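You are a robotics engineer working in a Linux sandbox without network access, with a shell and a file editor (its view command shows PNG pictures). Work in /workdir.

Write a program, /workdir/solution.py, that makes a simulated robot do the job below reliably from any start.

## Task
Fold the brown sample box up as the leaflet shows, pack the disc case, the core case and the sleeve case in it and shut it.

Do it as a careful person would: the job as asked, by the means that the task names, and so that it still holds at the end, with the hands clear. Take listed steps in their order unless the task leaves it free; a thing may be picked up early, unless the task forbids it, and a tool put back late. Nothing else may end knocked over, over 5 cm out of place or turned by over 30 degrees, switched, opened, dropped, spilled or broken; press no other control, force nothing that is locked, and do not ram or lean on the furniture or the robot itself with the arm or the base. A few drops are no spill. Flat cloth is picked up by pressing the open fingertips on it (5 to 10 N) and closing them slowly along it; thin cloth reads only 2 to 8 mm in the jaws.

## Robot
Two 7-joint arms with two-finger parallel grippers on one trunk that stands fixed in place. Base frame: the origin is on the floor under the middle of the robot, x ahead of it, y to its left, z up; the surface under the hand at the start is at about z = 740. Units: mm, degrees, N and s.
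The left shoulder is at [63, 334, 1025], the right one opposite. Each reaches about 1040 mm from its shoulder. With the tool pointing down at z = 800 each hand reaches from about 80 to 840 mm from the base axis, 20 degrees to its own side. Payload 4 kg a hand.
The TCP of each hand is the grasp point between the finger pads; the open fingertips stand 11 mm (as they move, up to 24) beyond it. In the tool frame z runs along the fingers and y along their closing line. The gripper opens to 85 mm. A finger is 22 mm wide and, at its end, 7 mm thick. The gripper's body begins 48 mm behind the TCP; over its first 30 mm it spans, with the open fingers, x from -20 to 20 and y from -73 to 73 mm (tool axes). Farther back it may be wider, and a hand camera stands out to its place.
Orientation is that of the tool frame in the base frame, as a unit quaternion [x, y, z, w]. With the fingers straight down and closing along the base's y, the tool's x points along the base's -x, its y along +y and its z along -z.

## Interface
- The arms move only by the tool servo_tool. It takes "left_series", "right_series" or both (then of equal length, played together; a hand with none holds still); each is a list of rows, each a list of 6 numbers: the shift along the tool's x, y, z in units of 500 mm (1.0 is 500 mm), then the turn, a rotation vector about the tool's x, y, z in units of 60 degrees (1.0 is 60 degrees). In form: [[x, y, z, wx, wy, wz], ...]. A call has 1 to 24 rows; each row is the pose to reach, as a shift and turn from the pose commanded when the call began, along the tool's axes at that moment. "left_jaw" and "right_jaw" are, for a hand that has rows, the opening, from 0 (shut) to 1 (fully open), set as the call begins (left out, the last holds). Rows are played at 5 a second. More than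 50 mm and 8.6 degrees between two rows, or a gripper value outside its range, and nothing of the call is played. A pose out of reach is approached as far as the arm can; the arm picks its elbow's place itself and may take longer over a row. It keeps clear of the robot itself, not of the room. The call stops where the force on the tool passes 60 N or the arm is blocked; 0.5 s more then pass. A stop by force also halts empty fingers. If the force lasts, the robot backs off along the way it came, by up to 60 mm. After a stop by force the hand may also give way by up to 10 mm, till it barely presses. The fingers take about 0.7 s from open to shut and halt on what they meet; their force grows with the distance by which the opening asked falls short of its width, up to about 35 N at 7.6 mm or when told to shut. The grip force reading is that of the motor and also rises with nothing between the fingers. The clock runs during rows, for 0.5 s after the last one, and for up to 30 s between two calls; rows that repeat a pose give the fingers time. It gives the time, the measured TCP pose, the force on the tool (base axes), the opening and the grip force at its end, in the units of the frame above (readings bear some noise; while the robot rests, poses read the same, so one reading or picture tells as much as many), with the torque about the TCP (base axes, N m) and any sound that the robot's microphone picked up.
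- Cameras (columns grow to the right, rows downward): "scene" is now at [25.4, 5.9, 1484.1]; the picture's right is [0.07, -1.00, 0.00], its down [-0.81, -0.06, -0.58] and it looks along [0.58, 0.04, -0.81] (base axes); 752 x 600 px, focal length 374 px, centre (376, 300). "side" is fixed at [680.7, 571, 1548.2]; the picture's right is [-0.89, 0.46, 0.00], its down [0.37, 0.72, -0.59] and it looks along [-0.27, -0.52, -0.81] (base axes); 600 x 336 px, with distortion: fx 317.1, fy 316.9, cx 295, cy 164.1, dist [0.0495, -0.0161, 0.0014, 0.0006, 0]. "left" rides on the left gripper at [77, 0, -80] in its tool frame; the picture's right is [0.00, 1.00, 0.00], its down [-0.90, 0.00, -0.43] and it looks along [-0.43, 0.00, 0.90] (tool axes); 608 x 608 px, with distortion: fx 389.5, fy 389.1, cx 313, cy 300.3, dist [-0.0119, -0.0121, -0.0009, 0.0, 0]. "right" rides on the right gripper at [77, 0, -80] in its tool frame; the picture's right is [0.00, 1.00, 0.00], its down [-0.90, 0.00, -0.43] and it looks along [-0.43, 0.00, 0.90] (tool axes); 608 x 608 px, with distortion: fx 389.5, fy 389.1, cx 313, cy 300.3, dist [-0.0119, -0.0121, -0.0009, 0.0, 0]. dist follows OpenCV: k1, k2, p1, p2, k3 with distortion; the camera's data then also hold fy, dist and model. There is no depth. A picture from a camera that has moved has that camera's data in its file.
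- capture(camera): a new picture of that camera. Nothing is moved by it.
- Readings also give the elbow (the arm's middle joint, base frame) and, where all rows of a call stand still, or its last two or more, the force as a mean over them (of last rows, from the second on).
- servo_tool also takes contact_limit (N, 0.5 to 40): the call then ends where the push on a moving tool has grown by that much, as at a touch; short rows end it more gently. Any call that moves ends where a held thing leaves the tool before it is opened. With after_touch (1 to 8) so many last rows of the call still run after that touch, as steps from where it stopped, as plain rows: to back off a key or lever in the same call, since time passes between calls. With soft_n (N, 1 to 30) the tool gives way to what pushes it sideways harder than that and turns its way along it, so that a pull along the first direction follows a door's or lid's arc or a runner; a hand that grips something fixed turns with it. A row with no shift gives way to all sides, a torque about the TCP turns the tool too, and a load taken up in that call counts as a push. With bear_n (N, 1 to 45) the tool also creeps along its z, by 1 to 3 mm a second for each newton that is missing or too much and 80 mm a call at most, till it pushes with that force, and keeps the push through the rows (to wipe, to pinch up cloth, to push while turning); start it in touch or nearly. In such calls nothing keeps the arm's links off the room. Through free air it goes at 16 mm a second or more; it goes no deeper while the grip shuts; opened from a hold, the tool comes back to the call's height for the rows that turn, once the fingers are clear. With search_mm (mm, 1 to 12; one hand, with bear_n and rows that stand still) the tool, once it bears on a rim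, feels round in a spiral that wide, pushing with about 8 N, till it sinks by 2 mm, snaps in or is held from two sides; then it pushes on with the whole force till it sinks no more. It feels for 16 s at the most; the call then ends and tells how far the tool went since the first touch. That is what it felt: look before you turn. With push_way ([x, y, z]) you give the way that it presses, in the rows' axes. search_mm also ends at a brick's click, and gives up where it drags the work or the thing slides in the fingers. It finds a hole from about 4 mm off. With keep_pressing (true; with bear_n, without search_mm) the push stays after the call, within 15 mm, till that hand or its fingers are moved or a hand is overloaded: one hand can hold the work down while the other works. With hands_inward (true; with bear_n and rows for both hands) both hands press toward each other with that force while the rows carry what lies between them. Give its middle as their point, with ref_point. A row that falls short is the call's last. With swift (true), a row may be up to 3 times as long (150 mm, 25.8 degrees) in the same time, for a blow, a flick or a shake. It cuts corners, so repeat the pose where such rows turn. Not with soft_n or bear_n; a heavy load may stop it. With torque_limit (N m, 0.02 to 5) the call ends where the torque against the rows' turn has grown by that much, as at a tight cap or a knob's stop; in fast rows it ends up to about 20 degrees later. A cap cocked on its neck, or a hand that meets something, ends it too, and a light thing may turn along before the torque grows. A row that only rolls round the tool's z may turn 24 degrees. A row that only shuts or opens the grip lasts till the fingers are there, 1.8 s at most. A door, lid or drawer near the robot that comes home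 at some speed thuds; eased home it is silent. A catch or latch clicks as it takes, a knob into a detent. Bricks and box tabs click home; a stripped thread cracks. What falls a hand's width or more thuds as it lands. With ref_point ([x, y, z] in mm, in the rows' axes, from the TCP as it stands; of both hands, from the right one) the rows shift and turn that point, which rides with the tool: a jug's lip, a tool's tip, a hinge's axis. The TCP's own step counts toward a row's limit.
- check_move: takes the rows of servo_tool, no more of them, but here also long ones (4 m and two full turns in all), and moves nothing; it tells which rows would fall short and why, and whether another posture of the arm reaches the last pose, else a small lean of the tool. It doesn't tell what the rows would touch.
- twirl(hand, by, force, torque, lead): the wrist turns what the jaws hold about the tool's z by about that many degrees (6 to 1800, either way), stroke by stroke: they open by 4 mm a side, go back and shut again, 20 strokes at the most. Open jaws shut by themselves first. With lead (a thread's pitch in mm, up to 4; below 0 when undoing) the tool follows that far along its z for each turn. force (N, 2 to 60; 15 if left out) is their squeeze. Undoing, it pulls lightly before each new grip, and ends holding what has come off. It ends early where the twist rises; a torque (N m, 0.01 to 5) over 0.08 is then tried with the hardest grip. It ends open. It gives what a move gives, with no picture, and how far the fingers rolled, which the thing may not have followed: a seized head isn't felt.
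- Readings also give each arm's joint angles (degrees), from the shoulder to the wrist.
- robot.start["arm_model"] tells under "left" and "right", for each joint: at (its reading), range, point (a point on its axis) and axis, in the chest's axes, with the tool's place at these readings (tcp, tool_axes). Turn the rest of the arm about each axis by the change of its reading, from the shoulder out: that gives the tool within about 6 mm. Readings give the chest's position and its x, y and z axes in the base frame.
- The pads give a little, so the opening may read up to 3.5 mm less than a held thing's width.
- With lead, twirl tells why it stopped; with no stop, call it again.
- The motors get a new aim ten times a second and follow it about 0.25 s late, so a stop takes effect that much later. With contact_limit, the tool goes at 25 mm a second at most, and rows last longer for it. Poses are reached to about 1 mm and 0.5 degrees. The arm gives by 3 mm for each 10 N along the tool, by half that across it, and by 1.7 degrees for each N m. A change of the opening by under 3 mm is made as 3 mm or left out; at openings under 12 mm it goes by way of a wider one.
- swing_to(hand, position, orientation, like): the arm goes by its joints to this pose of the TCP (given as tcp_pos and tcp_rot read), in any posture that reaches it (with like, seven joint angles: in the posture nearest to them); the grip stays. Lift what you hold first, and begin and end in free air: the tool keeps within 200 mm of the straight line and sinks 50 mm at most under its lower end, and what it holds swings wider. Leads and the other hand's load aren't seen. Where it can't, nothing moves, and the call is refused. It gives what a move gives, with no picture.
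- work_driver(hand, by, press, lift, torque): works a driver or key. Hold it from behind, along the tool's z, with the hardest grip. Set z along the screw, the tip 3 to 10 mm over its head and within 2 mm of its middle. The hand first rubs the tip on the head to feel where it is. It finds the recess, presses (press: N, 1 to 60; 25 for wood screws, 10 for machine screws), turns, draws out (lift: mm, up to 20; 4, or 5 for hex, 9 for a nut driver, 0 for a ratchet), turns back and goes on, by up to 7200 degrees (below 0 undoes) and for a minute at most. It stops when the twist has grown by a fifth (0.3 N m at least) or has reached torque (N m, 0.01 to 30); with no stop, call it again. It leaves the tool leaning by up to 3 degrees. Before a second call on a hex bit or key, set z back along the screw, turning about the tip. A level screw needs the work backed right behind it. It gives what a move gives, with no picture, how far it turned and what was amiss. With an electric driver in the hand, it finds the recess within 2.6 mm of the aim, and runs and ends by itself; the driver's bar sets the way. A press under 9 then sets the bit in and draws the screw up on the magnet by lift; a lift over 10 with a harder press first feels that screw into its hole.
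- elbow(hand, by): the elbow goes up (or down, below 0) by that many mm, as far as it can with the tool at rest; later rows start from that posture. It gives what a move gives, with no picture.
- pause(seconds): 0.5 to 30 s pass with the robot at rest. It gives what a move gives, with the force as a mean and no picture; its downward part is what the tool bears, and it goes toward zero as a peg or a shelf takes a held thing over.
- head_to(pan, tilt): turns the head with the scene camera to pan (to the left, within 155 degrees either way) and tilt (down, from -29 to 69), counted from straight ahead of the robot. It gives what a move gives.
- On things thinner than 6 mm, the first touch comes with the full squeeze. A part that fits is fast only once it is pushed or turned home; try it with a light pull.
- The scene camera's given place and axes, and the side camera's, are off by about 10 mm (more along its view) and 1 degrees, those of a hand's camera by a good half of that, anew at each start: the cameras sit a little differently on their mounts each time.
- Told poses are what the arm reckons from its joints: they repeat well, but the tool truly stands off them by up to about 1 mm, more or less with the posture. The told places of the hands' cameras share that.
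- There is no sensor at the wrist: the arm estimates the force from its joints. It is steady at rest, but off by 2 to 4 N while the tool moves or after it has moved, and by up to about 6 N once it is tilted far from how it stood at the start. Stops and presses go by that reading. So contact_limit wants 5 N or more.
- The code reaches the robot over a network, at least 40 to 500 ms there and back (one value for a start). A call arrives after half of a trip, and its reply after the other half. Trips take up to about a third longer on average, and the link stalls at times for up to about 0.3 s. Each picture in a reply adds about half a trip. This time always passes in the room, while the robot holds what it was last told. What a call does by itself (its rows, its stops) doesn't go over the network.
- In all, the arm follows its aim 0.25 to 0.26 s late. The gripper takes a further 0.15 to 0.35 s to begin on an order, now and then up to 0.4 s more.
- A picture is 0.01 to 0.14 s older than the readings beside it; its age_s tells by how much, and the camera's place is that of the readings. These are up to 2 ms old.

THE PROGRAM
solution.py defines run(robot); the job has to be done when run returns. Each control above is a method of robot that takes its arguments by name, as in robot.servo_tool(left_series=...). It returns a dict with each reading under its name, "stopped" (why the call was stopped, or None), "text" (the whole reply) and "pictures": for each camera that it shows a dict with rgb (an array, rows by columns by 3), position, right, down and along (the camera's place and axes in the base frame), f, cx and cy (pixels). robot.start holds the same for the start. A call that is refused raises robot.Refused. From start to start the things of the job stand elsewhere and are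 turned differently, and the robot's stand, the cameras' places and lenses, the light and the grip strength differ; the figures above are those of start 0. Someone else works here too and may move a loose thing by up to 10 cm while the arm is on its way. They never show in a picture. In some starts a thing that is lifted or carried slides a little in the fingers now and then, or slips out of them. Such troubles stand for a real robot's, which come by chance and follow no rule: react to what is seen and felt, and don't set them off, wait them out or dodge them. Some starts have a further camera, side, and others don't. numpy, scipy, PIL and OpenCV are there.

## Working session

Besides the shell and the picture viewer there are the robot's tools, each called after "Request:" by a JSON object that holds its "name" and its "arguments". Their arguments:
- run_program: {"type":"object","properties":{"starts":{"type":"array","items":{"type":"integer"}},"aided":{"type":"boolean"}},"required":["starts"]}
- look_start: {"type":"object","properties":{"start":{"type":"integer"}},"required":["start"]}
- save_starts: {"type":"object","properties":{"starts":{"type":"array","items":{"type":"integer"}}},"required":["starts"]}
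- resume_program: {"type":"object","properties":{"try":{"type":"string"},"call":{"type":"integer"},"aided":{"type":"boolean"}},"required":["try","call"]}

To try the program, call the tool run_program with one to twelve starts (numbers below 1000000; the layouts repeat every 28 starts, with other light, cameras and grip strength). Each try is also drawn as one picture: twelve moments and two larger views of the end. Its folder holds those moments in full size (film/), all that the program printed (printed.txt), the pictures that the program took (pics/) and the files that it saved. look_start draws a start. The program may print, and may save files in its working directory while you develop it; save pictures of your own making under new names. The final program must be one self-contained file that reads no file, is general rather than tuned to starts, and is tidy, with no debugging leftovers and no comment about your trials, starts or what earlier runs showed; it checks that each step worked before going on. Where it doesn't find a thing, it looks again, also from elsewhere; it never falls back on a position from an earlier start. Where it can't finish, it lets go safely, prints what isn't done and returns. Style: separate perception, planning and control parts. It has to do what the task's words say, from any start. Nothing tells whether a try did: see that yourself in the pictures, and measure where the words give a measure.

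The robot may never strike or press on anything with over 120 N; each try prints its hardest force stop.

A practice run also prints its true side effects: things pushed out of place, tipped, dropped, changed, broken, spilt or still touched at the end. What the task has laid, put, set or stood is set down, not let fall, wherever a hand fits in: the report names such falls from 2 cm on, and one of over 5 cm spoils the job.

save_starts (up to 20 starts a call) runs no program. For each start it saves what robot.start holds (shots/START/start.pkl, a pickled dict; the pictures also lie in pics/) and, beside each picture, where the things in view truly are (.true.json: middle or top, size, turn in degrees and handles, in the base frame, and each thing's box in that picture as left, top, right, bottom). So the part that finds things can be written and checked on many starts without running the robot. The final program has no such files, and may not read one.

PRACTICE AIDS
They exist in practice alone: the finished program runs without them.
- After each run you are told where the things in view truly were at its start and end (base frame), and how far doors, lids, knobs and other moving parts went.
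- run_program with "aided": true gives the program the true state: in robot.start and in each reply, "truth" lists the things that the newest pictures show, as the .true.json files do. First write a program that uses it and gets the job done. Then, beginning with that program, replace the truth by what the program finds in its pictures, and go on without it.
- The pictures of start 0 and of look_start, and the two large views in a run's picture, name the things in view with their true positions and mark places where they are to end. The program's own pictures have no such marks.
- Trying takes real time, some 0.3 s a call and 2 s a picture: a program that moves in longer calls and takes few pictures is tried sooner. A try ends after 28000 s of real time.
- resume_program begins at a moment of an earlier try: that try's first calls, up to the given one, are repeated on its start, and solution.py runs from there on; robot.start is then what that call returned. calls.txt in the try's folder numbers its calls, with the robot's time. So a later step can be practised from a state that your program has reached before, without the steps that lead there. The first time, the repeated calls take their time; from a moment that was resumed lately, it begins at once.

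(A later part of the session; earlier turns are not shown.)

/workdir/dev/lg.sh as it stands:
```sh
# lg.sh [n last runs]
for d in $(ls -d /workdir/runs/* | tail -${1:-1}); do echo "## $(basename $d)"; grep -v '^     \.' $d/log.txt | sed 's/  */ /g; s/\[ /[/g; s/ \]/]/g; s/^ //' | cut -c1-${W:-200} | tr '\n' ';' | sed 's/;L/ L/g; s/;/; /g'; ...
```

Request:
{"name": "resume_program", "arguments": {"try": "055_start25", "call": 216, "aided": true}}

```text
start 25: the program ran to its end; ended at 652 s after 80 calls; force stops 0; side effects: core case was let fall 4 cm into its place; picture: runs/057_start25/film.png
truly, at the start (base frame, mm): brown sample box middle [552.0, -38.0, 741.0], turned 15.0 degrees; disc case middle [556.0, 297.0, 750.0], turned -176.0 degrees; brown sample box inside top [551.0, -37.0, 743.0], turned 15.0 degrees; core case middle [406.0, 299.0, 750.0], turned -138.0 degrees; sleeve case middle [457.0, -368.0, 750.0], turned 30.0 degrees; brown sample box left front ear middle [457.0, -151.0, 741.0], turned to -0.0 degrees (shut 90.0, open 0.0); brown sample box inner wall middle [586.0, -163.0, 741.0], turned to 0.0 degrees (shut 90.0, open 0.0); brown sample box wall top middle [580.0, -141.0, 741.0], turned to -0.0 degrees (shut 90.0, open 0.0); brown sample box lid flap middle [490.0, 185.0, 741.0], turned to 0.0 degrees (shut 90.0, open 0.0); brown sample box front wall middle [574.0, -118.0, 741.0], turned to -0.0 degrees (shut 90.0, open 0.0); brown sample box lid middle [510.0, 115.0, 741.0], turned to -0.0 degrees (shut 90.0, open 0.0); brown sample box left side middle [434.0, -71.0, 741.0], turned to 0.0 degrees (shut 90.0, open 0.0); brown sample box right lid wing middle [617.0, 147.0, 741.0], turned to 0.0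 degrees (shut 90.0, open 0.0); brown sample box left lid wing middle [401.0, 88.0, 741.0], turned to 0.0 degrees (shut 90.0, open 0.0); brown sample box back wall middle [530.0, 41.0, 741.0], turned to -0.0 degrees (shut 90.0, open 0.0); brown sample box right back ear middle [648.0, 73.0, 741.0], turned to 0.0 degrees (shut 90.0, open 0.0)
truly, at the end (base frame, mm): brown sample box middle [428.0, 53.0, 741.0], turned 180.0 degrees; disc case middle [484.0, 47.0, 753.0], turned 179.0 degrees; brown sample box inside top [428.0, 52.0, 743.0], turned 180.0 degrees; core case middle [427.0, 48.0, 765.0], turned 100.0 degrees; sleeve case middle [457.0, -368.0, 750.0], turned 30.0 degrees; brown sample box lid flap middle [427.0, -103.0, 875.0], turned to 50.2 degrees (shut 90.0, open 0.0); brown sample box left lid wing middle [523.0, -63.0, 825.0], turned to 96.2 degrees (shut 90.0, open 0.0); brown sample box left front ear middle [505.0, 111.0, 763.0], turned to 89.5 degrees (shut 90.0, open 0.0); brown sample box wall top middle [429.0, 112.0, 783.0], turned to 77.1 degrees (shut 90.0, open 0.0); small carton middle [860.0, -500.0, 775.0], turned -95.0 degrees; brown sample box lid middle [428.0, -73.0, 814.0], turned to 11.6 degrees (shut 90.0, open 0.0); brown sample box front wall middle [429.0, 115.0, 762.0], turned to 89.4 degrees (shut 90.0, open 0.0); brown sample box inner wall middle [429.0, 108.0, 764.0], turned to 101.7 degrees (shut 90.0, open 0.0); leaflet middle [823.0, -109.0, 873.0], turned -97.0 degrees; brown sample box left side middle [531.0, 53.0, 762.0], turned to 88.5 degrees (shut 90.0, open 0.0); brown sample box right front ear middle [352.0, 112.0, 763.0], turned to 89.5 degrees (shut 90.0, open 0.0)
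truly, parts that move: brown sample box left front ear turns from 90 (shut) to 0 (open) degrees: -0 at the start, -23.3 to 156.3 on the way, 89.5 at the end; brown sample box inner wall turns from 90 (shut) to 0 (open) degrees: 0 at the start, 0 to 135.6 on the way, 101.7 at the end; brown sample box wall top turns from 90 (shut) to 0 (open) degrees: -0 at the start, -0 to 87.7 on the way, 77.1 at the end; brown sample box lid flap turns from 90 (shut) to 0 (open) degrees: 0 at the start, 0 to 102.1 on the way, 50.2 at the end; brown sample box front wall turns from 90 (shut) to 0 (open) degrees: -0 at the start, -0.1 to 90.6 on the way, 89.4 at the end; brown sample box lid turns from 90 (shut) to 0 (open) degrees: -0 at the start, -0.1 to 25.6 on the way, 11.6 at the end; brown sample box left side turns from 90 (shut) to 0 (open) degrees: 0 at the start, 0 to 144.2 on the way, 88.5 at the end; brown sample box right lid wing turns from 90 (shut) to 0 (open) degrees: 0 at the start, 0 to 172 on the way, 97.8 at the end
```

```bash
cd /workdir; W=160 bash dev/lg.sh 1
```

```text
## 057_start25
; DROP 0 -45 0 [-0. -33. 36.] 44; >search_case core L233 box[429 52]180 d[484 45] c[425 74] cE12 s[456 -369]; TIP m0.4 T45/44 E [-0.6 -1.5 -2.5]; >carry core l44 c0.6; HELD [0. -4.2] -13 L252 c[572 272]; >carry core l74 L266 c[428 47]; OK; TIP m0.6 T13/0 E [-1.2 -1.9 -1.1]; ; DROP -30 0 0 [2. 4. 25.] 90; >search_case core; = old(self, *a, **k) ~~~^^^^^^^^^^^^^^^ File "solution.py", line 1574, in search_case raise Unfinished(f"the {name} case was not found") <run_path>.Unfinished: ; 
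```

```bash
cd /workdir && ls && wc -l src/* && diff -rq src src_v2; ls runs | tail -5
```

```text
dev
pics
runs
shots
solution.py
src
src_v1
src_v2
start0
   95 src/p0_head.py
  110 src/p1_things.py
  101 src/p1b_robot.py
  367 src/p2_perception.py
  366 src/p3_planning.py
  171 src/p4_control.py
  590 src/p5_job.py
 1800 total
Files src/p1_things.py and src_v2/p1_things.py differ
Files src/p2_perception.py and src_v2/p2_perception.py differ
Files src/p3_planning.py and src_v2/p3_planning.py differ
Files src/p5_job.py and src_v2/p5_job.py differ
055_start27
055_start5
056_start1006
056_start1024
057_start25
```

```bash
cd /workdir && cat src/p0_head.py src/p1_things.py src/p1b_robot.py
```

```text
"""Folds the sample box, packs the three cases in it and shuts it.

The file has four parts: geometry, perception, planning and control. The job
itself, step by step, comes last. Units are mm, degrees, N and s.

The box frame has its origin on the table under the middle of the box's base,
x across the box and y from the front wall towards the lid.
"""
import contextlib
import functools
import itertools
import re
from collections import namedtuple

import cv2
import numpy as np
from scipy.optimize import least_squares
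from scipy.spatial import cKDTree
from scipy.spatial.transform import Rotation

# =============================================================================
# Geometry
# =============================================================================

X, Y, Z = np.eye(3)
HANDS = ("left", "right")
inv = np.linalg.inv
norm = np.linalg.norm


def sind(a):
    return np.sin(np.radians(a))


def cosd(a):
    return np.cos(np.radians(a))


def wrap(a):
    return (a + 180) % 360 - 180


def toward(azimuth):
    return np.array([cosd(azimuth), sind(azimuth), 0.0])


def azimuth_of(v):
    return np.degrees(np.arctan2(v[1], v[0]))


def turn(vector):
    """The rotation matrix of a rotation vector in degrees."""
    return cv2.Rodrigues(np.radians(np.asarray(vector, float)))[0]


def turn_vector(R):
    return Rotation.from_matrix(R).as_rotvec(degrees=True)


def pose(position=(0, 0, 0), R=np.eye(3)):
    M = np.eye(4)
    M[:3, :3], M[:3, 3] = R, position
    return M


def shifted(M, shift):
    return pose(shift) @ M


def raised(M, height):
    return pose(height * Z) @ M


def apply(M, points):
    return np.asarray(points, float) @ M[:3, :3].T + M[:3, 3]


def blend(A, B, t):
    swing = turn_vector(B[:3, :3] @ A[:3, :3].T)
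    return pose(A[:3, 3] + (B - A)[:3, 3] * t, turn(swing * t) @ A[:3, :3])


def flat_pose(x, y, z, yaw):
    return pose([x, y, z], turn(yaw * Z))


def yaw_of(M):
    return azimuth_of(M[:3, 0])


def span(first, last, step):
    """Evenly spaced values from first to last, no more than step apart."""
    return np.linspace(first, last, int(np.ceil(abs(last - first) / step)) + 1)


def symmetric(half):
    """An outline from its right half."""
    return half + [(-x, y) for x, y in reversed(half)]


def corners(low, high):
    return np.array(list(itertools.product(*zip(low, high))), float)


CARD = 3.0
Panel = namedtuple("Panel", "parent hinge outward width outline")


def box_panels():
    """The panels of the flat blank, each after the one it hangs on."""
    panels = {
        "base": Panel(None, (0, 0), 0, 0, symmetric([(101.5, -61.7), (101.5, 61.7)])),
        "front wall": Panel("base", (0, -61.7), 270, 41.1, symmetric([(102.8, -61.7), (102.8, -102.8)])),
        "wall top": Panel("front wall", (0, -102.8), 270, 6.7, symmetric([(98.6, -102.8), (98.6, -109.5)])),
        "inner wall": Panel("wall top", (0, -109.5), 270, 38.5, symmetric([(98.5, -109.5), (96.2, -148.0)])),
        "back wall": Panel("base", (0, 61.7), 90, 40.9, symmetric([(100.5, 61.7), (100.5, 102.6)])),
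        "lid": Panel("back wall", (0, 102.6), 90, 113.1, symmetric([(97.0, 102.6), (97.0, 215.7)])),
        "flap": Panel("lid", (0, 215.7), 90, 32.8, symmetric([(92.3, 215.7), (80.7, 248.5)])),
    }
    pairs = {
        "side": Panel("base", (101.5, 0), 0, 40.6, [(101.5, -58.2), (142.1, -58.2), (142.1, 58.2), (101.5, 58.2)]),
        "front ear": Panel("{} side", (122, -58.2), 270, 52.0,
                           [(104.5, -58.2), (140.4, -58.2), (140.4, -91.5), (130.6, -111.0), (104.5, -111.0)]),
        "back ear": Panel("{} side", (122, 58.2), 90, 47.5,
                          [(104.0, 58.2), (140.4, 58.2), (140.4, 87.5), (130.4, 106.6), (104.0, 106.6)]),
        "tab": Panel("inner wall", (56, -148.0), 270, 3.2, [(38.5, -148), (73.7, -148), (72.7, -151.2), (39.5, -151.2)]),
        "wing": Panel("lid", (97, 170), 0, 32.7,
                      [(97, 108.0), (107, 112.3), (118.8, 123.5), (129.7, 145.0), (129.7, 197.0), (97, 209.0)]),
    }
    for (side, sign), (name, p) in itertools.product((("right", 1), ("left", -1)), pairs.items()):
        panels[f"{side} {name}"] = Panel(
            p.parent.format(side), (sign * p.hinge[0], p.hinge[1]), p.outward if sign > 0 else 180 - p.outward,
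            p.width, [(sign * x, y) for x, y in p.outline])
    return panels


PANELS = box_panels()
PRISMS = {name: np.array([(x, y, z) for x, y in p.outline for z in (0, CARD)]) for name, p in PANELS.items()}
BLANK_MIDDLE = np.array([0, 48.0, 0])
BLANK_RADIUS = 220
CASE_SIZE = np.array([44.0, 74.0, 20.0])
CASE_CORNERS = corners(CASE_SIZE * [-0.5, -0.5, 0], CASE_SIZE * [0.5, 0.5, 1])
CASES = ("disc", "core", "sleeve")


class Box:
    """The box's pose and the angle by which each of its creases is folded."""

    def __init__(self, frame, angles=()):
        self.frame = frame
        self.angles = {**dict.fromkeys(PANELS, 0.0), **dict(angles)}

    def at(self, frame):
        return Box(frame, self.angles)

    def folded(self, angles):
        return Box(self.frame, {**self.angles, **angles})

    def frames(self):
        """For each panel, the pose that takes its place in the flat blank to where it is now."""
        frames = {None: self.frame}
        for name, p in PANELS.items():
            frames[name] = frames[p.parent]
            if self.angles[name]:
                R = turn(toward(p.outward - 90) * self.angles[name])
                pivot = np.array([*p.hinge, CARD / 2])
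                frames[name] = frames[name] @ pose(pivot - R @ pivot, R)
        return frames

    def crease(self, name):
        """The frame under the middle of a panel's crease, with x toward the unfolded panel."""
        p = PANELS[name]
        return self.frames()[p.parent] @ flat_pose(*p.hinge, 0, p.outward)

    def solids(self):
        frames = self.frames()
        return [apply(frames[name], PRISMS[name]) for name in PANELS]

    def top(self):
        return max(solid[:, 2].max() for solid in self.solids())

    def middle(self):
        return apply(self.frame, BLANK_MIDDLE)


class Case:
    """A case, by the frame in the middle of its underside, with y along its length."""

    def __init__(self, frame):
        self.frame = frame

    def solids(self):
        return [apply(self.frame, CASE_CORNERS)]

    def middle(self):
        return apply(self.frame, CASE_SIZE[2] / 2 * Z)

    def tilt(self):
        return np.degrees(np.arccos(min(self.frame[2, 2], 1)))

    def laid_at(self, point):
        """The frame that the case has if it is laid flat at the point without being turned."""
        return flat_pose(*point, heading_and_tilt(self.frame[:3, :3] * [1, -1, -1])[0])


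TIP = 23.7
TIP_HALF_WIDTH = 11.0
JAW_MAX = 85.0
UPPER_ARM, FOREARM, WRIST = 421.0, 314.4, 309.5
JOINT_STIFFNESS = 1000 * np.array([4200, 1330, 500, 750, 430, 440, 390.0])
TOOL_GIVE = np.array([0.05, 0.05, 0.33])
MOST_GIVE = 35.0


def other(hand):
    return HANDS[1 - HANDS.index(hand)]


def own_side(hand):
    return 1 if hand == "left" else -1


def attitude(camera, lean=0, way=0):
    """Fingers down, with the camera toward one azimuth and the wrist leaning toward another."""
    return turn(toward(way + 90) * lean) @ turn(camera * Z) @ np.diag([1.0, -1, -1])


def heading_and_tilt(R):
    axis = np.cross(Z, -R[:, 2])
    tilt = axis / max(norm(axis), 1e-9) * np.degrees(np.arctan2(norm(axis), -R[2, 2]))
    return azimuth_of(turn(-tilt) @ R[:, 0]), tilt


def tip_length(opening):
    """How far the fingertips stand beyond the TCP; they swing on links as they open."""
    return TIP - 57.15 + np.sqrt(57.15 ** 2 - max(opening / 2 - 6, 0) ** 2)


def tip_at(point, R, opening=0, across=(0, 0)):
    """The tool pose that puts the fingertips' middle, or a place beside it, at the point."""
    return pose(np.asarray(point, float) - R @ [*across, tip_length(opening)], R)


def backed(M, distance):
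    return M @ pose(-distance * Z)


@functools.lru_cache(maxsize=None)
def hand_shape(opening):
    """Points that fill the gripper, its camera and the wrist, in the tool frame."""
    tip, half = tip_length(opening), opening / 2
    blocks = [((-20, -43, -95), (20, 43, -48)), ((-58, -16, -112), (-38, 16, -72)),
              ((62, -17, -100), (96, 17, -66)), ((40, -46, -170), (85, 46, -138))]
    for s in (1, -1):
        blocks += [((-11, s * half, tip - 37), (11, s * (half + 6.5), tip)),
                   ((-8, s * half, tip - 40), (8, s * (half + 13), tip - 6)),
                   ((-17, s * half, tip - 70), (17, s * (half + 30), tip - 48)),
                   ((-17, s * 20, -80), (17, s * (63 + half / 4), tip - 75))]
    points = [list(itertools.product(*(span(a, b, 16) for a, b in zip(*block)))) for block in blocks]
    points += [[toward(a) * (38 if z > -140 else 46) + z * Z for a in range(0, 360, 30)] for z in range(-80, -350, -22)]
    return np.vstack(points)


class Arm:
    """The kinematics of one arm."""

    def __init__(self, model, chest):
        self.points, self.tcp = apply(chest, model["point"]), apply(chest, model["tcp"])
        self.axes, self.readings = np.array(model["axis"]) @ chest[:3, :3].T, model["at"]
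        self.shoulder = np.array([*self.points[0, :2], self.points[1, 2]])
        self.roll_sign = np.sign(self.axes[6] @ (self.points[5] - self.tcp))

    def jacobian(self, angles):
        M, points, axes = np.eye(4), [], []
        for point, axis, zero, angle in zip(self.points, self.axes, self.readings, angles):
            points.append(apply(M, point))
            axes.append(M[:3, :3] @ axis)
            R = turn(axes[-1] * (angle - zero))
            M = pose(points[-1] - R @ points[-1], R) @ M
        return np.vstack([np.cross(axes, apply(M, self.tcp) - points).T, np.transpose(axes)])

    def aim_for(self, M, force, angles):
        """The pose to ask for so that the arm, giving way to this force on the fingertips, stands at M."""
        R, J = M[:3, :3], self.jacobian(angles)
        give = (J / JOINT_STIFFNESS) @ J.T @ np.r_[force, np.cross(TIP * R[:, 2], force)]
        give[:3] += R @ (TOOL_GIVE * (R.T @ force))
        give *= MOST_GIVE / max(norm(give[:3]), MOST_GIVE)
        return pose(M[:3, 3] - give[:3], turn(-np.degrees(give[3:])) @ R)

    def joints(self, M):
        """The places of the elbow, taken as high as it can be, and of the wrist."""
        wrist = apply(M, -WRIST * Z)
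        reach = np.clip(norm(wrist - self.shoulder), 150, UPPER_ARM + FOREARM - 1)
        along = (wrist - self.shoulder) / norm(wrist - self.shoulder)
        up = Z - along[2] * along
        ahead = (reach ** 2 + UPPER_ARM ** 2 - FOREARM ** 2) / (2 * reach)
        return self.shoulder + ahead * along + np.sqrt(UPPER_ARM ** 2 - ahead ** 2) * up / norm(up), wrist

    def roll(self, M):
        """About the last joint's angle: 0 with the camera facing away from the shoulder."""
        return wrap(heading_and_tilt(M[:3, :3])[0] - self.bearing(M))

    def bearing(self, M):
        return azimuth_of(apply(M, -WRIST * Z) - self.shoulder)
```

```bash
cd /workdir && cat src/p2_perception.py
```

```text
# =============================================================================
# Perception
# =============================================================================

MOUNT_ERROR = np.array([4, 4, 10, 0.7, 0.7, 0.7])
TABLE_HUE = np.array([0.268, 0.365, 0.332])


def nudge(error):
    """The pose made of a shift and a rotation vector."""
    return pose(error[:3], turn(error[3:]))


def grown(mask, radius):
    disc = cv2.getStructuringElement(cv2.MORPH_ELLIPSE, (2 * radius + 1,) * 2)
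    return cv2.dilate(mask.astype(np.uint8), disc) > 0


def opened(mask):
    """The mask without its lone pixels."""
    return mask & (cv2.boxFilter(mask.astype(np.uint8), -1, (3, 3), normalize=False) >= 4)


def hues(rgb):
    """Red less green and green less blue, as shares of the brightness, and the brightness."""
    r, g, b = np.moveaxis(rgb, 2, 0)
    total = r + g + b + 6
    return (r - g) / total, (g - b) / total, total / 3


def unclipped(rgb):
    """The picture with the red that overexposed card has lost put back."""
    r, g, b = np.moveaxis(rgb, 2, 0)
    return np.dstack([np.where(r > 248, np.maximum(r, g + 0.8 * (g - b)), r), g, b])


class View:
    """A picture, freed of lens distortion and sorted by colour."""

    def __init__(self, picture, mount=np.eye(4)):
        axes = np.column_stack([picture[k] for k in ("right", "down", "along")])
        self.told = pose(picture["position"], Rotation.from_matrix(axes).as_matrix())
        self.pose = self.told @ mount
        self.focal = np.array([picture["f"], picture.get("fy", picture["f"])])
        self.centre = np.array([picture["cx"], picture["cy"]]) - 0.5
        lens = np.array([[self.focal[0], 0, self.centre[0]], [0, self.focal[1], self.centre[1]], [0, 0, 1]])
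        rgb = np.asarray(picture["rgb"], np.float32)
        rgb = cv2.undistort(rgb, lens, np.array(picture.get("dist", np.zeros(5)), float))
        self._sort(unclipped(cv2.GaussianBlur(rgb, (0, 0), 0.8)))
        self.rim = self._card_rim()

    def _sort(self, rgb):
        warm, yellow, light = hues(rgb)
        greenish = (warm < -0.055) & (abs(yellow - 0.035) < 0.06) & (light > 40)
        if greenish.mean() > 0.02:
            table = np.median(rgb[greenish], axis=0)
            rgb = rgb * (TABLE_HUE / TABLE_HUE.sum() * table.sum() / table).astype(np.float32)
            warm, yellow, light = hues(rgb)
        self.redness = rgb[..., 0] - rgb[..., 1:].mean(2)
        self.table = (warm < -0.045) & (warm > -0.2) & (yellow > -0.03) & (yellow < 0.1) & (light > 20)
        self.card = (warm > 0.01) & (warm < 0.17) & (yellow > 0.07) & (yellow < 0.22) & (light > 45)
        self.white = (light > 150) & (abs(warm) < 0.05) & (yellow < 0.06)
        noise = 1.5 / (light + 1)
        self.cases = {"disc": (yellow < -0.04 - noise) & (warm < 0),
                      "core": (warm - yellow > 0.05 + 2 * noise) & (yellow > -0.06),
                      "sleeve": (yellow - warm > 0.23 + noise) & (yellow > 0.1) & (warm < -0.08)}

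    def _card_rim(self):
        """Points on the border between card and table, to a fraction of a pixel."""
        near = grown(self.card, 3) & grown(self.table, 3) & ~grown(sum(self.cases.values()), 3)
        window = np.ones((7, 7), np.uint8)
        excess = self.redness - (cv2.dilate(self.redness, window) + cv2.erode(self.redness, window)) / 2
        points = []
        for dy, dx in ((0, 1), (1, 0)):
            a, b = excess[:-1, :-1], excess[dy:, dx:][:len(near) - 1, :near.shape[1] - 1]
            rows, cols = np.nonzero((a * b < 0) & (abs(a - b) > 5) & near[:-1, :-1])
            part = a[rows, cols] / (a[rows, cols] - b[rows, cols])
            points.append(np.column_stack([cols + dx * part, rows + dy * part]))
        return np.vstack(points)

    def project(self, points):
        p = (points - self.pose[:3, 3]) @ self.pose[:3, :3]
        return p[..., :2] / np.maximum(p[..., 2:], 10) * self.focal + self.centre

    def onto_level(self, pixels, z):
        """Where the rays through these pixels meet the level z."""
        rays = np.column_stack([(pixels - self.centre) / self.focal, np.ones(len(pixels))]) @ self.pose[:3, :3].T
        return self.pose[:3, 3] + rays * ((z - self.pose[2, 3]) / np.minimum(rays[:, 2], -1e-3))[:, None]

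    def hulls(self, solids):
        return [cv2.convexHull(self.project(s).astype(np.float32))[:, 0] for s in solids]

    def outside(self, solids, pixels):
        """How far the pixels lie outside the silhouette of the convex solids, below 0 inside."""
        distance = np.full(len(pixels), np.inf)
        for solid in solids:
            projected = self.project(solid)
            hull = projected[cv2.convexHull(projected.astype(np.float32), returnPoints=False)[:, 0]]
            edges = np.roll(hull, -1, axis=0) - hull
            normals = edges[:, ::-1] * [1, -1] / (norm(edges, axis=1)[:, None] + 1e-9)
            distance = np.minimum(distance, (normals @ pixels.T - (normals * hull).sum(1)[:, None]).max(0))
        return distance

    def silhouette(self, solids):
        return filled(self.table.shape, self.hulls(solids))

    def from_above(self, mask, grid, z):
        """The mask as it would lie on the level z, on a grid."""
        pixels = self.project(grid.points(z)).astype(np.float32)
        return cv2.remap(mask.astype(np.float32), pixels[..., 0], pixels[..., 1], cv2.INTER_LINEAR)


def filled(shape, polygons):
    mask = np.zeros(shape, np.uint8)
    for polygon in polygons:
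        cv2.fillConvexPoly(mask, np.round(np.clip(polygon, -1e4, 1e4) * 8).astype(np.int32), 1, shift=3)
    return mask > 0


class Grid:
    """Square cells on the table; rows run along y and columns along x."""

    def __init__(self, low, high, cell):
        self.low, self.cell = np.array(low, float), cell
        self.shape = tuple(((np.array(high) - self.low) // cell + 1).astype(int)[::-1])

    def points(self, z):
        rows, cols = np.indices(self.shape)
        return np.dstack([self.low[0] + cols * self.cell, self.low[1] + rows * self.cell, np.full(self.shape, z)])

    def cells(self, points):
        return (np.asarray(points)[..., :2] - self.low) / self.cell

    def read(self, values, points):
        cols, rows = np.moveaxis(np.round(self.cells(points)).astype(int), -1, 0)
        return values[np.clip(rows, 0, self.shape[0] - 1), np.clip(cols, 0, self.shape[1] - 1)]

    def distance_to(self, mask):
        return cv2.distanceTransform((~mask).astype(np.uint8), cv2.DIST_L2, 5) * self.cell


TABLE_GRID = Grid((-100, -800), (1100, 800), 4)


def rims_near(views, solids, reach, count=400):
    """For each view, a sample of its card rim within so many pixels of the solids' silhouette."""
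    rims = [view.rim[abs(view.outside(solids, view.rim)) < reach] for view in views]
    return [rim[::len(rim) // count + 1] for rim in rims]


def robust_fit(misfit, start, prior, scales):
    """Minimises pixel misfits, counting outliers ever less, plus the squares of prior."""
    values = np.array(start, float)
    for scale in scales:
        def residuals(v):
            r = misfit(v)
            return np.r_[np.sign(r) * np.sqrt(np.log1p((r / scale) ** 2)) * scale, prior(v)]
        values = least_squares(lambda v: residuals(v - 100), values + 100, diff_step=2e-4, max_nfev=12, ftol=1e-4).x - 100
    return values


def search_box(views, box):
    """The box, folded as it is, wherever on the table its silhouette fits best."""
    z, (x, y, _) = box.frame[2, 3], box.frame[:3, 3]
    patch = Grid((x - 360, y - 360), (x + 360, y + 360), TABLE_GRID.cell)
    seen = [view.from_above(view.card * 1.0 - view.table, TABLE_GRID, z) for view in views]
    best = []
    for yaw in range(0, 360, 4):
        solids = box.at(flat_pose(x, y, z, yaw)).solids()
        score = 0
        for view, colours in zip(views, seen):
            shape = filled(patch.shape, [patch.cells(view.onto_level(h, z)) for h in view.hulls(solids)])
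            score = score + cv2.filter2D(colours, -1, np.float32(2.0 * shape - grown(shape, 8)),
                                         borderType=cv2.BORDER_CONSTANT)
        row, col = np.unravel_index(np.argmax(score), score.shape)
        best.append((score[row, col], *(TABLE_GRID.low + np.array([col, row]) * TABLE_GRID.cell), z, yaw))
    return box.at(flat_pose(*max(best)[1:]))


def refine_box(views, box, creases, scales):
    """Fits the box's pose and the given creases to the card's rim in the views."""
    start = np.array([*box.frame[:2, 3], yaw_of(box.frame)] + [box.angles[c] for c in creases])
    rims = rims_near(views, box.solids(), 4 * scales[0] + 3)

    def box_of(v):
        return Box(flat_pose(v[0], v[1], box.frame[2, 3], v[2]), {**box.angles, **dict(zip(creases, v[3:]))})

    def misfit(v):
        solids = box_of(v).solids()
        return np.concatenate([view.outside(solids, rim) for view, rim in zip(views, rims)])

    weights = np.array([0.02] * 3 + [0.5] * len(creases))
    return box_of(robust_fit(misfit, start, lambda v: (v - start) * weights, scales))


def scan_creases(views, box, creases, step):
    """The box with these creases at the angles that explain the colours best."""
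    def wrong_pixels(trial):
        solids = trial.solids()
        shapes = [view.silhouette(solids) for view in views]
        wrong = sum(np.count_nonzero(s & v.table) - np.count_nonzero(s & v.card) for s, v in zip(shapes, views))
        return wrong + 2 * sum(abs(trial.angles[c] - box.angles[c]) for c in creases)

    grid = itertools.product(range(-5, 131, step), repeat=len(creases))
    return min([box, *(box.folded(dict(zip(creases, angles))) for angles in grid)], key=wrong_pixels)


def agreement(views, box):
    """The share of the box's outline, where it is seen against the table, that has card's rim on it."""
    hits = total = 0
    for view in views:
        shape = view.silhouette(box.solids())
        outline = shape & grown(~shape, 1) & grown(view.table, 4)
        rim = np.zeros(shape.shape, bool)
        rim[tuple(np.round(view.rim).astype(int).T[::-1])] = True
        hits, total = hits + np.count_nonzero(outline & grown(rim, 2)), total + np.count_nonzero(outline)
    return hits / max(total, 200)


def measure_box(views, box, creases):
    """The box near its expected place, with the given creases measured, or None if it is not there."""
    def fitted(trial):
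        if "lid" in creases:
            trial = scan_creases(views, trial, ["back wall", "lid"], 10)
        for crease in list(creases) * min(len(creases), 2):
            trial = scan_creases(views, trial, [crease], 5)
        return refine_box(views, trial, creases, (2.5, 1))

    starts = [refine_box(views, box, [], (10, 3))] + [box] * ("lid" in creases)
    box = max(map(fitted, starts), key=lambda fit: agreement(views, fit))
    return box if agreement(views, box) > 0.6 else None


def calibrate(views_by_camera, box):
    """Finds how each camera sits on its mount from views of the flat blank; returns the mounts and the box."""
    cameras = list(views_by_camera)
    start = np.r_[box.frame[:3, 3], yaw_of(box.frame), np.zeros(6 * len(cameras))]
    weights = np.r_[0.02, 0.02, 12, 0.02, np.tile(2 / MOUNT_ERROR, len(cameras))]
    views = [view for camera in cameras for view in views_by_camera[camera]]

    def settle(v):
        mounts = {camera: nudge(error) for camera, error in zip(cameras, v[4:].reshape(-1, 6))}
        for camera in cameras:
            for view in views_by_camera[camera]:
                view.pose = view.told @ mounts[camera]
        return mounts, box.at(flat_pose(*v[:4]))

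    def misfit(v):
        solids = settle(v)[1].solids()
        return np.concatenate([view.outside(solids, rim) for view, rim in zip(views, rims)])

    values = start
    for reach, scales in ((25, (8, 3)), (5, (1,))):
        rims = rims_near(views, settle(values)[1].solids(), reach, 300)
        values = robust_fit(misfit, values, lambda v: (v - start) * weights, scales)
    return settle(values)


def case_outlines(view, name, level, near=None):
    """Pixels round each of the largest patches of this case's colour. From afar, white labels count as part of it."""
    far = view.pose[2, 3] - level > 500
    colour = opened(view.cases[name])
    shown = colour | view.white & far
    count, labels = cv2.connectedComponents(grown(shown, 2).astype(np.uint8))
    rows, cols = np.nonzero(shown)
    pixels, labels, coloured = np.column_stack([cols, rows]).astype(float), labels[rows, cols], colour[rows, cols]
    spots = view.onto_level(pixels, level + CASE_SIZE[2])
    coloured &= (spots[:, 0] > 100) & (spots[:, 0] < 900) & (abs(spots[:, 1]) < 620)
    if near is not None:
        coloured &= norm(spots[:, :2] - near[:2], axis=1) < 190
    areas = np.bincount(labels, coloured * (norm(spots - view.pose[:3, 3], axis=1) / view.focal[0]) ** 2, count)
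    for label in np.argsort(-areas)[:min(np.count_nonzero(areas > 150), 3)]:
        patch = labels == label
        if far:
            away = norm(spots - spots[patch & coloured].mean(0), axis=1)
            patch = coloured & (away < 85) | patch & (away[patch].max() < 110)
        if patch.sum() < 10:
            continue
        hull = cv2.convexHull(pixels[patch].astype(np.float32))[:, 0]
        if len(hull) > 3 and (hull >= 6).all() and (hull < np.array(colour.shape[::-1]) - 6).all():
            yield np.vstack([np.linspace(a, b, int(norm(b - a) / 2) + 1, endpoint=False)
                             for a, b in zip(hull, np.roll(hull, -1, axis=0))])


def case_misfit(view, case, outline):
    """How far the outline lies from the case's silhouette, in mm."""
    return np.mean(abs(view.outside(case.solids(), outline))) * norm(case.middle() - view.pose[:3, 3]) / view.focal[0]


def find_case(view, name, level):
    """The case as it lies flat on the level, and its misfit; (None, inf) if it is not in view."""
    def case_of(v):
        return Case(flat_pose(v[0], v[1], level, v[2]))

    fits = [(None, np.inf)]
    for outline in case_outlines(view, name, level):
        (x, y), sides, angle = cv2.minAreaRect(view.onto_level(outline, level + 12)[:, :2].astype(np.float32))
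        start = (x, y, angle + 90 * (sides[0] > sides[1]))
        case = case_of(robust_fit(lambda v: view.outside(case_of(v).solids(), outline), start, lambda v: [], (3,)))
        fits.append((case, case_misfit(view, case, outline)))
    return min(fits, key=lambda fit: fit[1])


def find_tipped_case(views, name, guess):
    """The case in whatever attitude fits views of it from several sides, and its misfit."""
    seen = [(view, outline[::2]) for view in views
            for outline in itertools.islice(case_outlines(view, name, guess.frame[2, 3], guess.middle()), 1)]
    if len(seen) < 2:
        return None, np.inf

    def fitted(R):
        def case_of(v):
            axes = turn(v[3:]) @ R
            return Case(pose(v[:3], axes * [1, -1, -1] if axes[2, 2] < 0 else axes) @ pose(-CASE_SIZE[2] / 2 * Z))

        def misfit(v):
            return np.concatenate([view.outside(case_of(v).solids(), outline) for view, outline in seen])

        case = case_of(robust_fit(misfit, [*guess.middle(), 0, 0, 0], lambda v: [], (12, 2)))
        return case, np.mean([case_misfit(view, case, outline) for view, outline in seen])

    tips = [0 * X, 40 * X, -40 * X, 50 * Y, -50 * Y]
    return min((fitted(turn(yaw * Z) @ turn(tip)) for yaw in range(0, 180, 45) for tip in tips), key=lambda fit: fit[1])


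def held_case(view, name, held, tool):
    """The case's frame in the tool's as it is seen between the fingers, where it may have slid or tipped from held."""
    middle = Case(held).middle()

    def slid(v):
        return pose(middle + v[0] * X + v[1] * Z, turn(v[2] * Y)) @ pose(-middle) @ held

    def misfit(v):
        return view.outside(Case(tool @ slid(v)).solids(), outline)

    for outline in case_outlines(view, name, (tool @ held)[2, 3], apply(tool, middle)):
        slide = robust_fit(misfit, np.zeros(3), lambda v: v * 0.3, (20, 3))
        if np.mean(abs(misfit(slide))) < 7:
            return slid(slide * (abs(slide) > [3, 4, 6]))
    return held


class Table:
    """Where the table top is free: how far each place is from its edges and from the things that stay on it."""

    def __init__(self, view, level, loose_things):
        self.level = level
        loose = view.silhouette([s for thing in loose_things for s in thing.solids()])
        loose = grown(loose | opened(sum(view.cases.values()) > 0), 8)
        seen = view.from_above(view.table, TABLE_GRID, level) > 0.5
        seen = ~grown(~grown(seen, 3), 3)
        _, labels, stats, _ = cv2.connectedComponentsWithStats(seen.astype(np.uint8))
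        seen = labels == 1 + np.argmax(stats[1:, cv2.CC_STAT_AREA])
        top = filled(seen.shape, [cv2.convexHull(np.argwhere(seen)[:, ::-1].astype(np.int32))[:, 0]])
        taken = top & ~seen & (view.from_above(loose, TABLE_GRID, level) < 0.5)
        self._edge = TABLE_GRID.distance_to(~top) - TABLE_GRID.distance_to(top)
        self._room = TABLE_GRID.distance_to(grown(taken & ~grown(~taken, 4), 4))

    def inside(self, points):
        """How far the points lie within the table's edges."""
        return TABLE_GRID.read(self._edge, points)

    def room(self, points):
        """How far the points are, seen from above, from things that stand on the table."""
        return TABLE_GRID.read(self._room, points)
```

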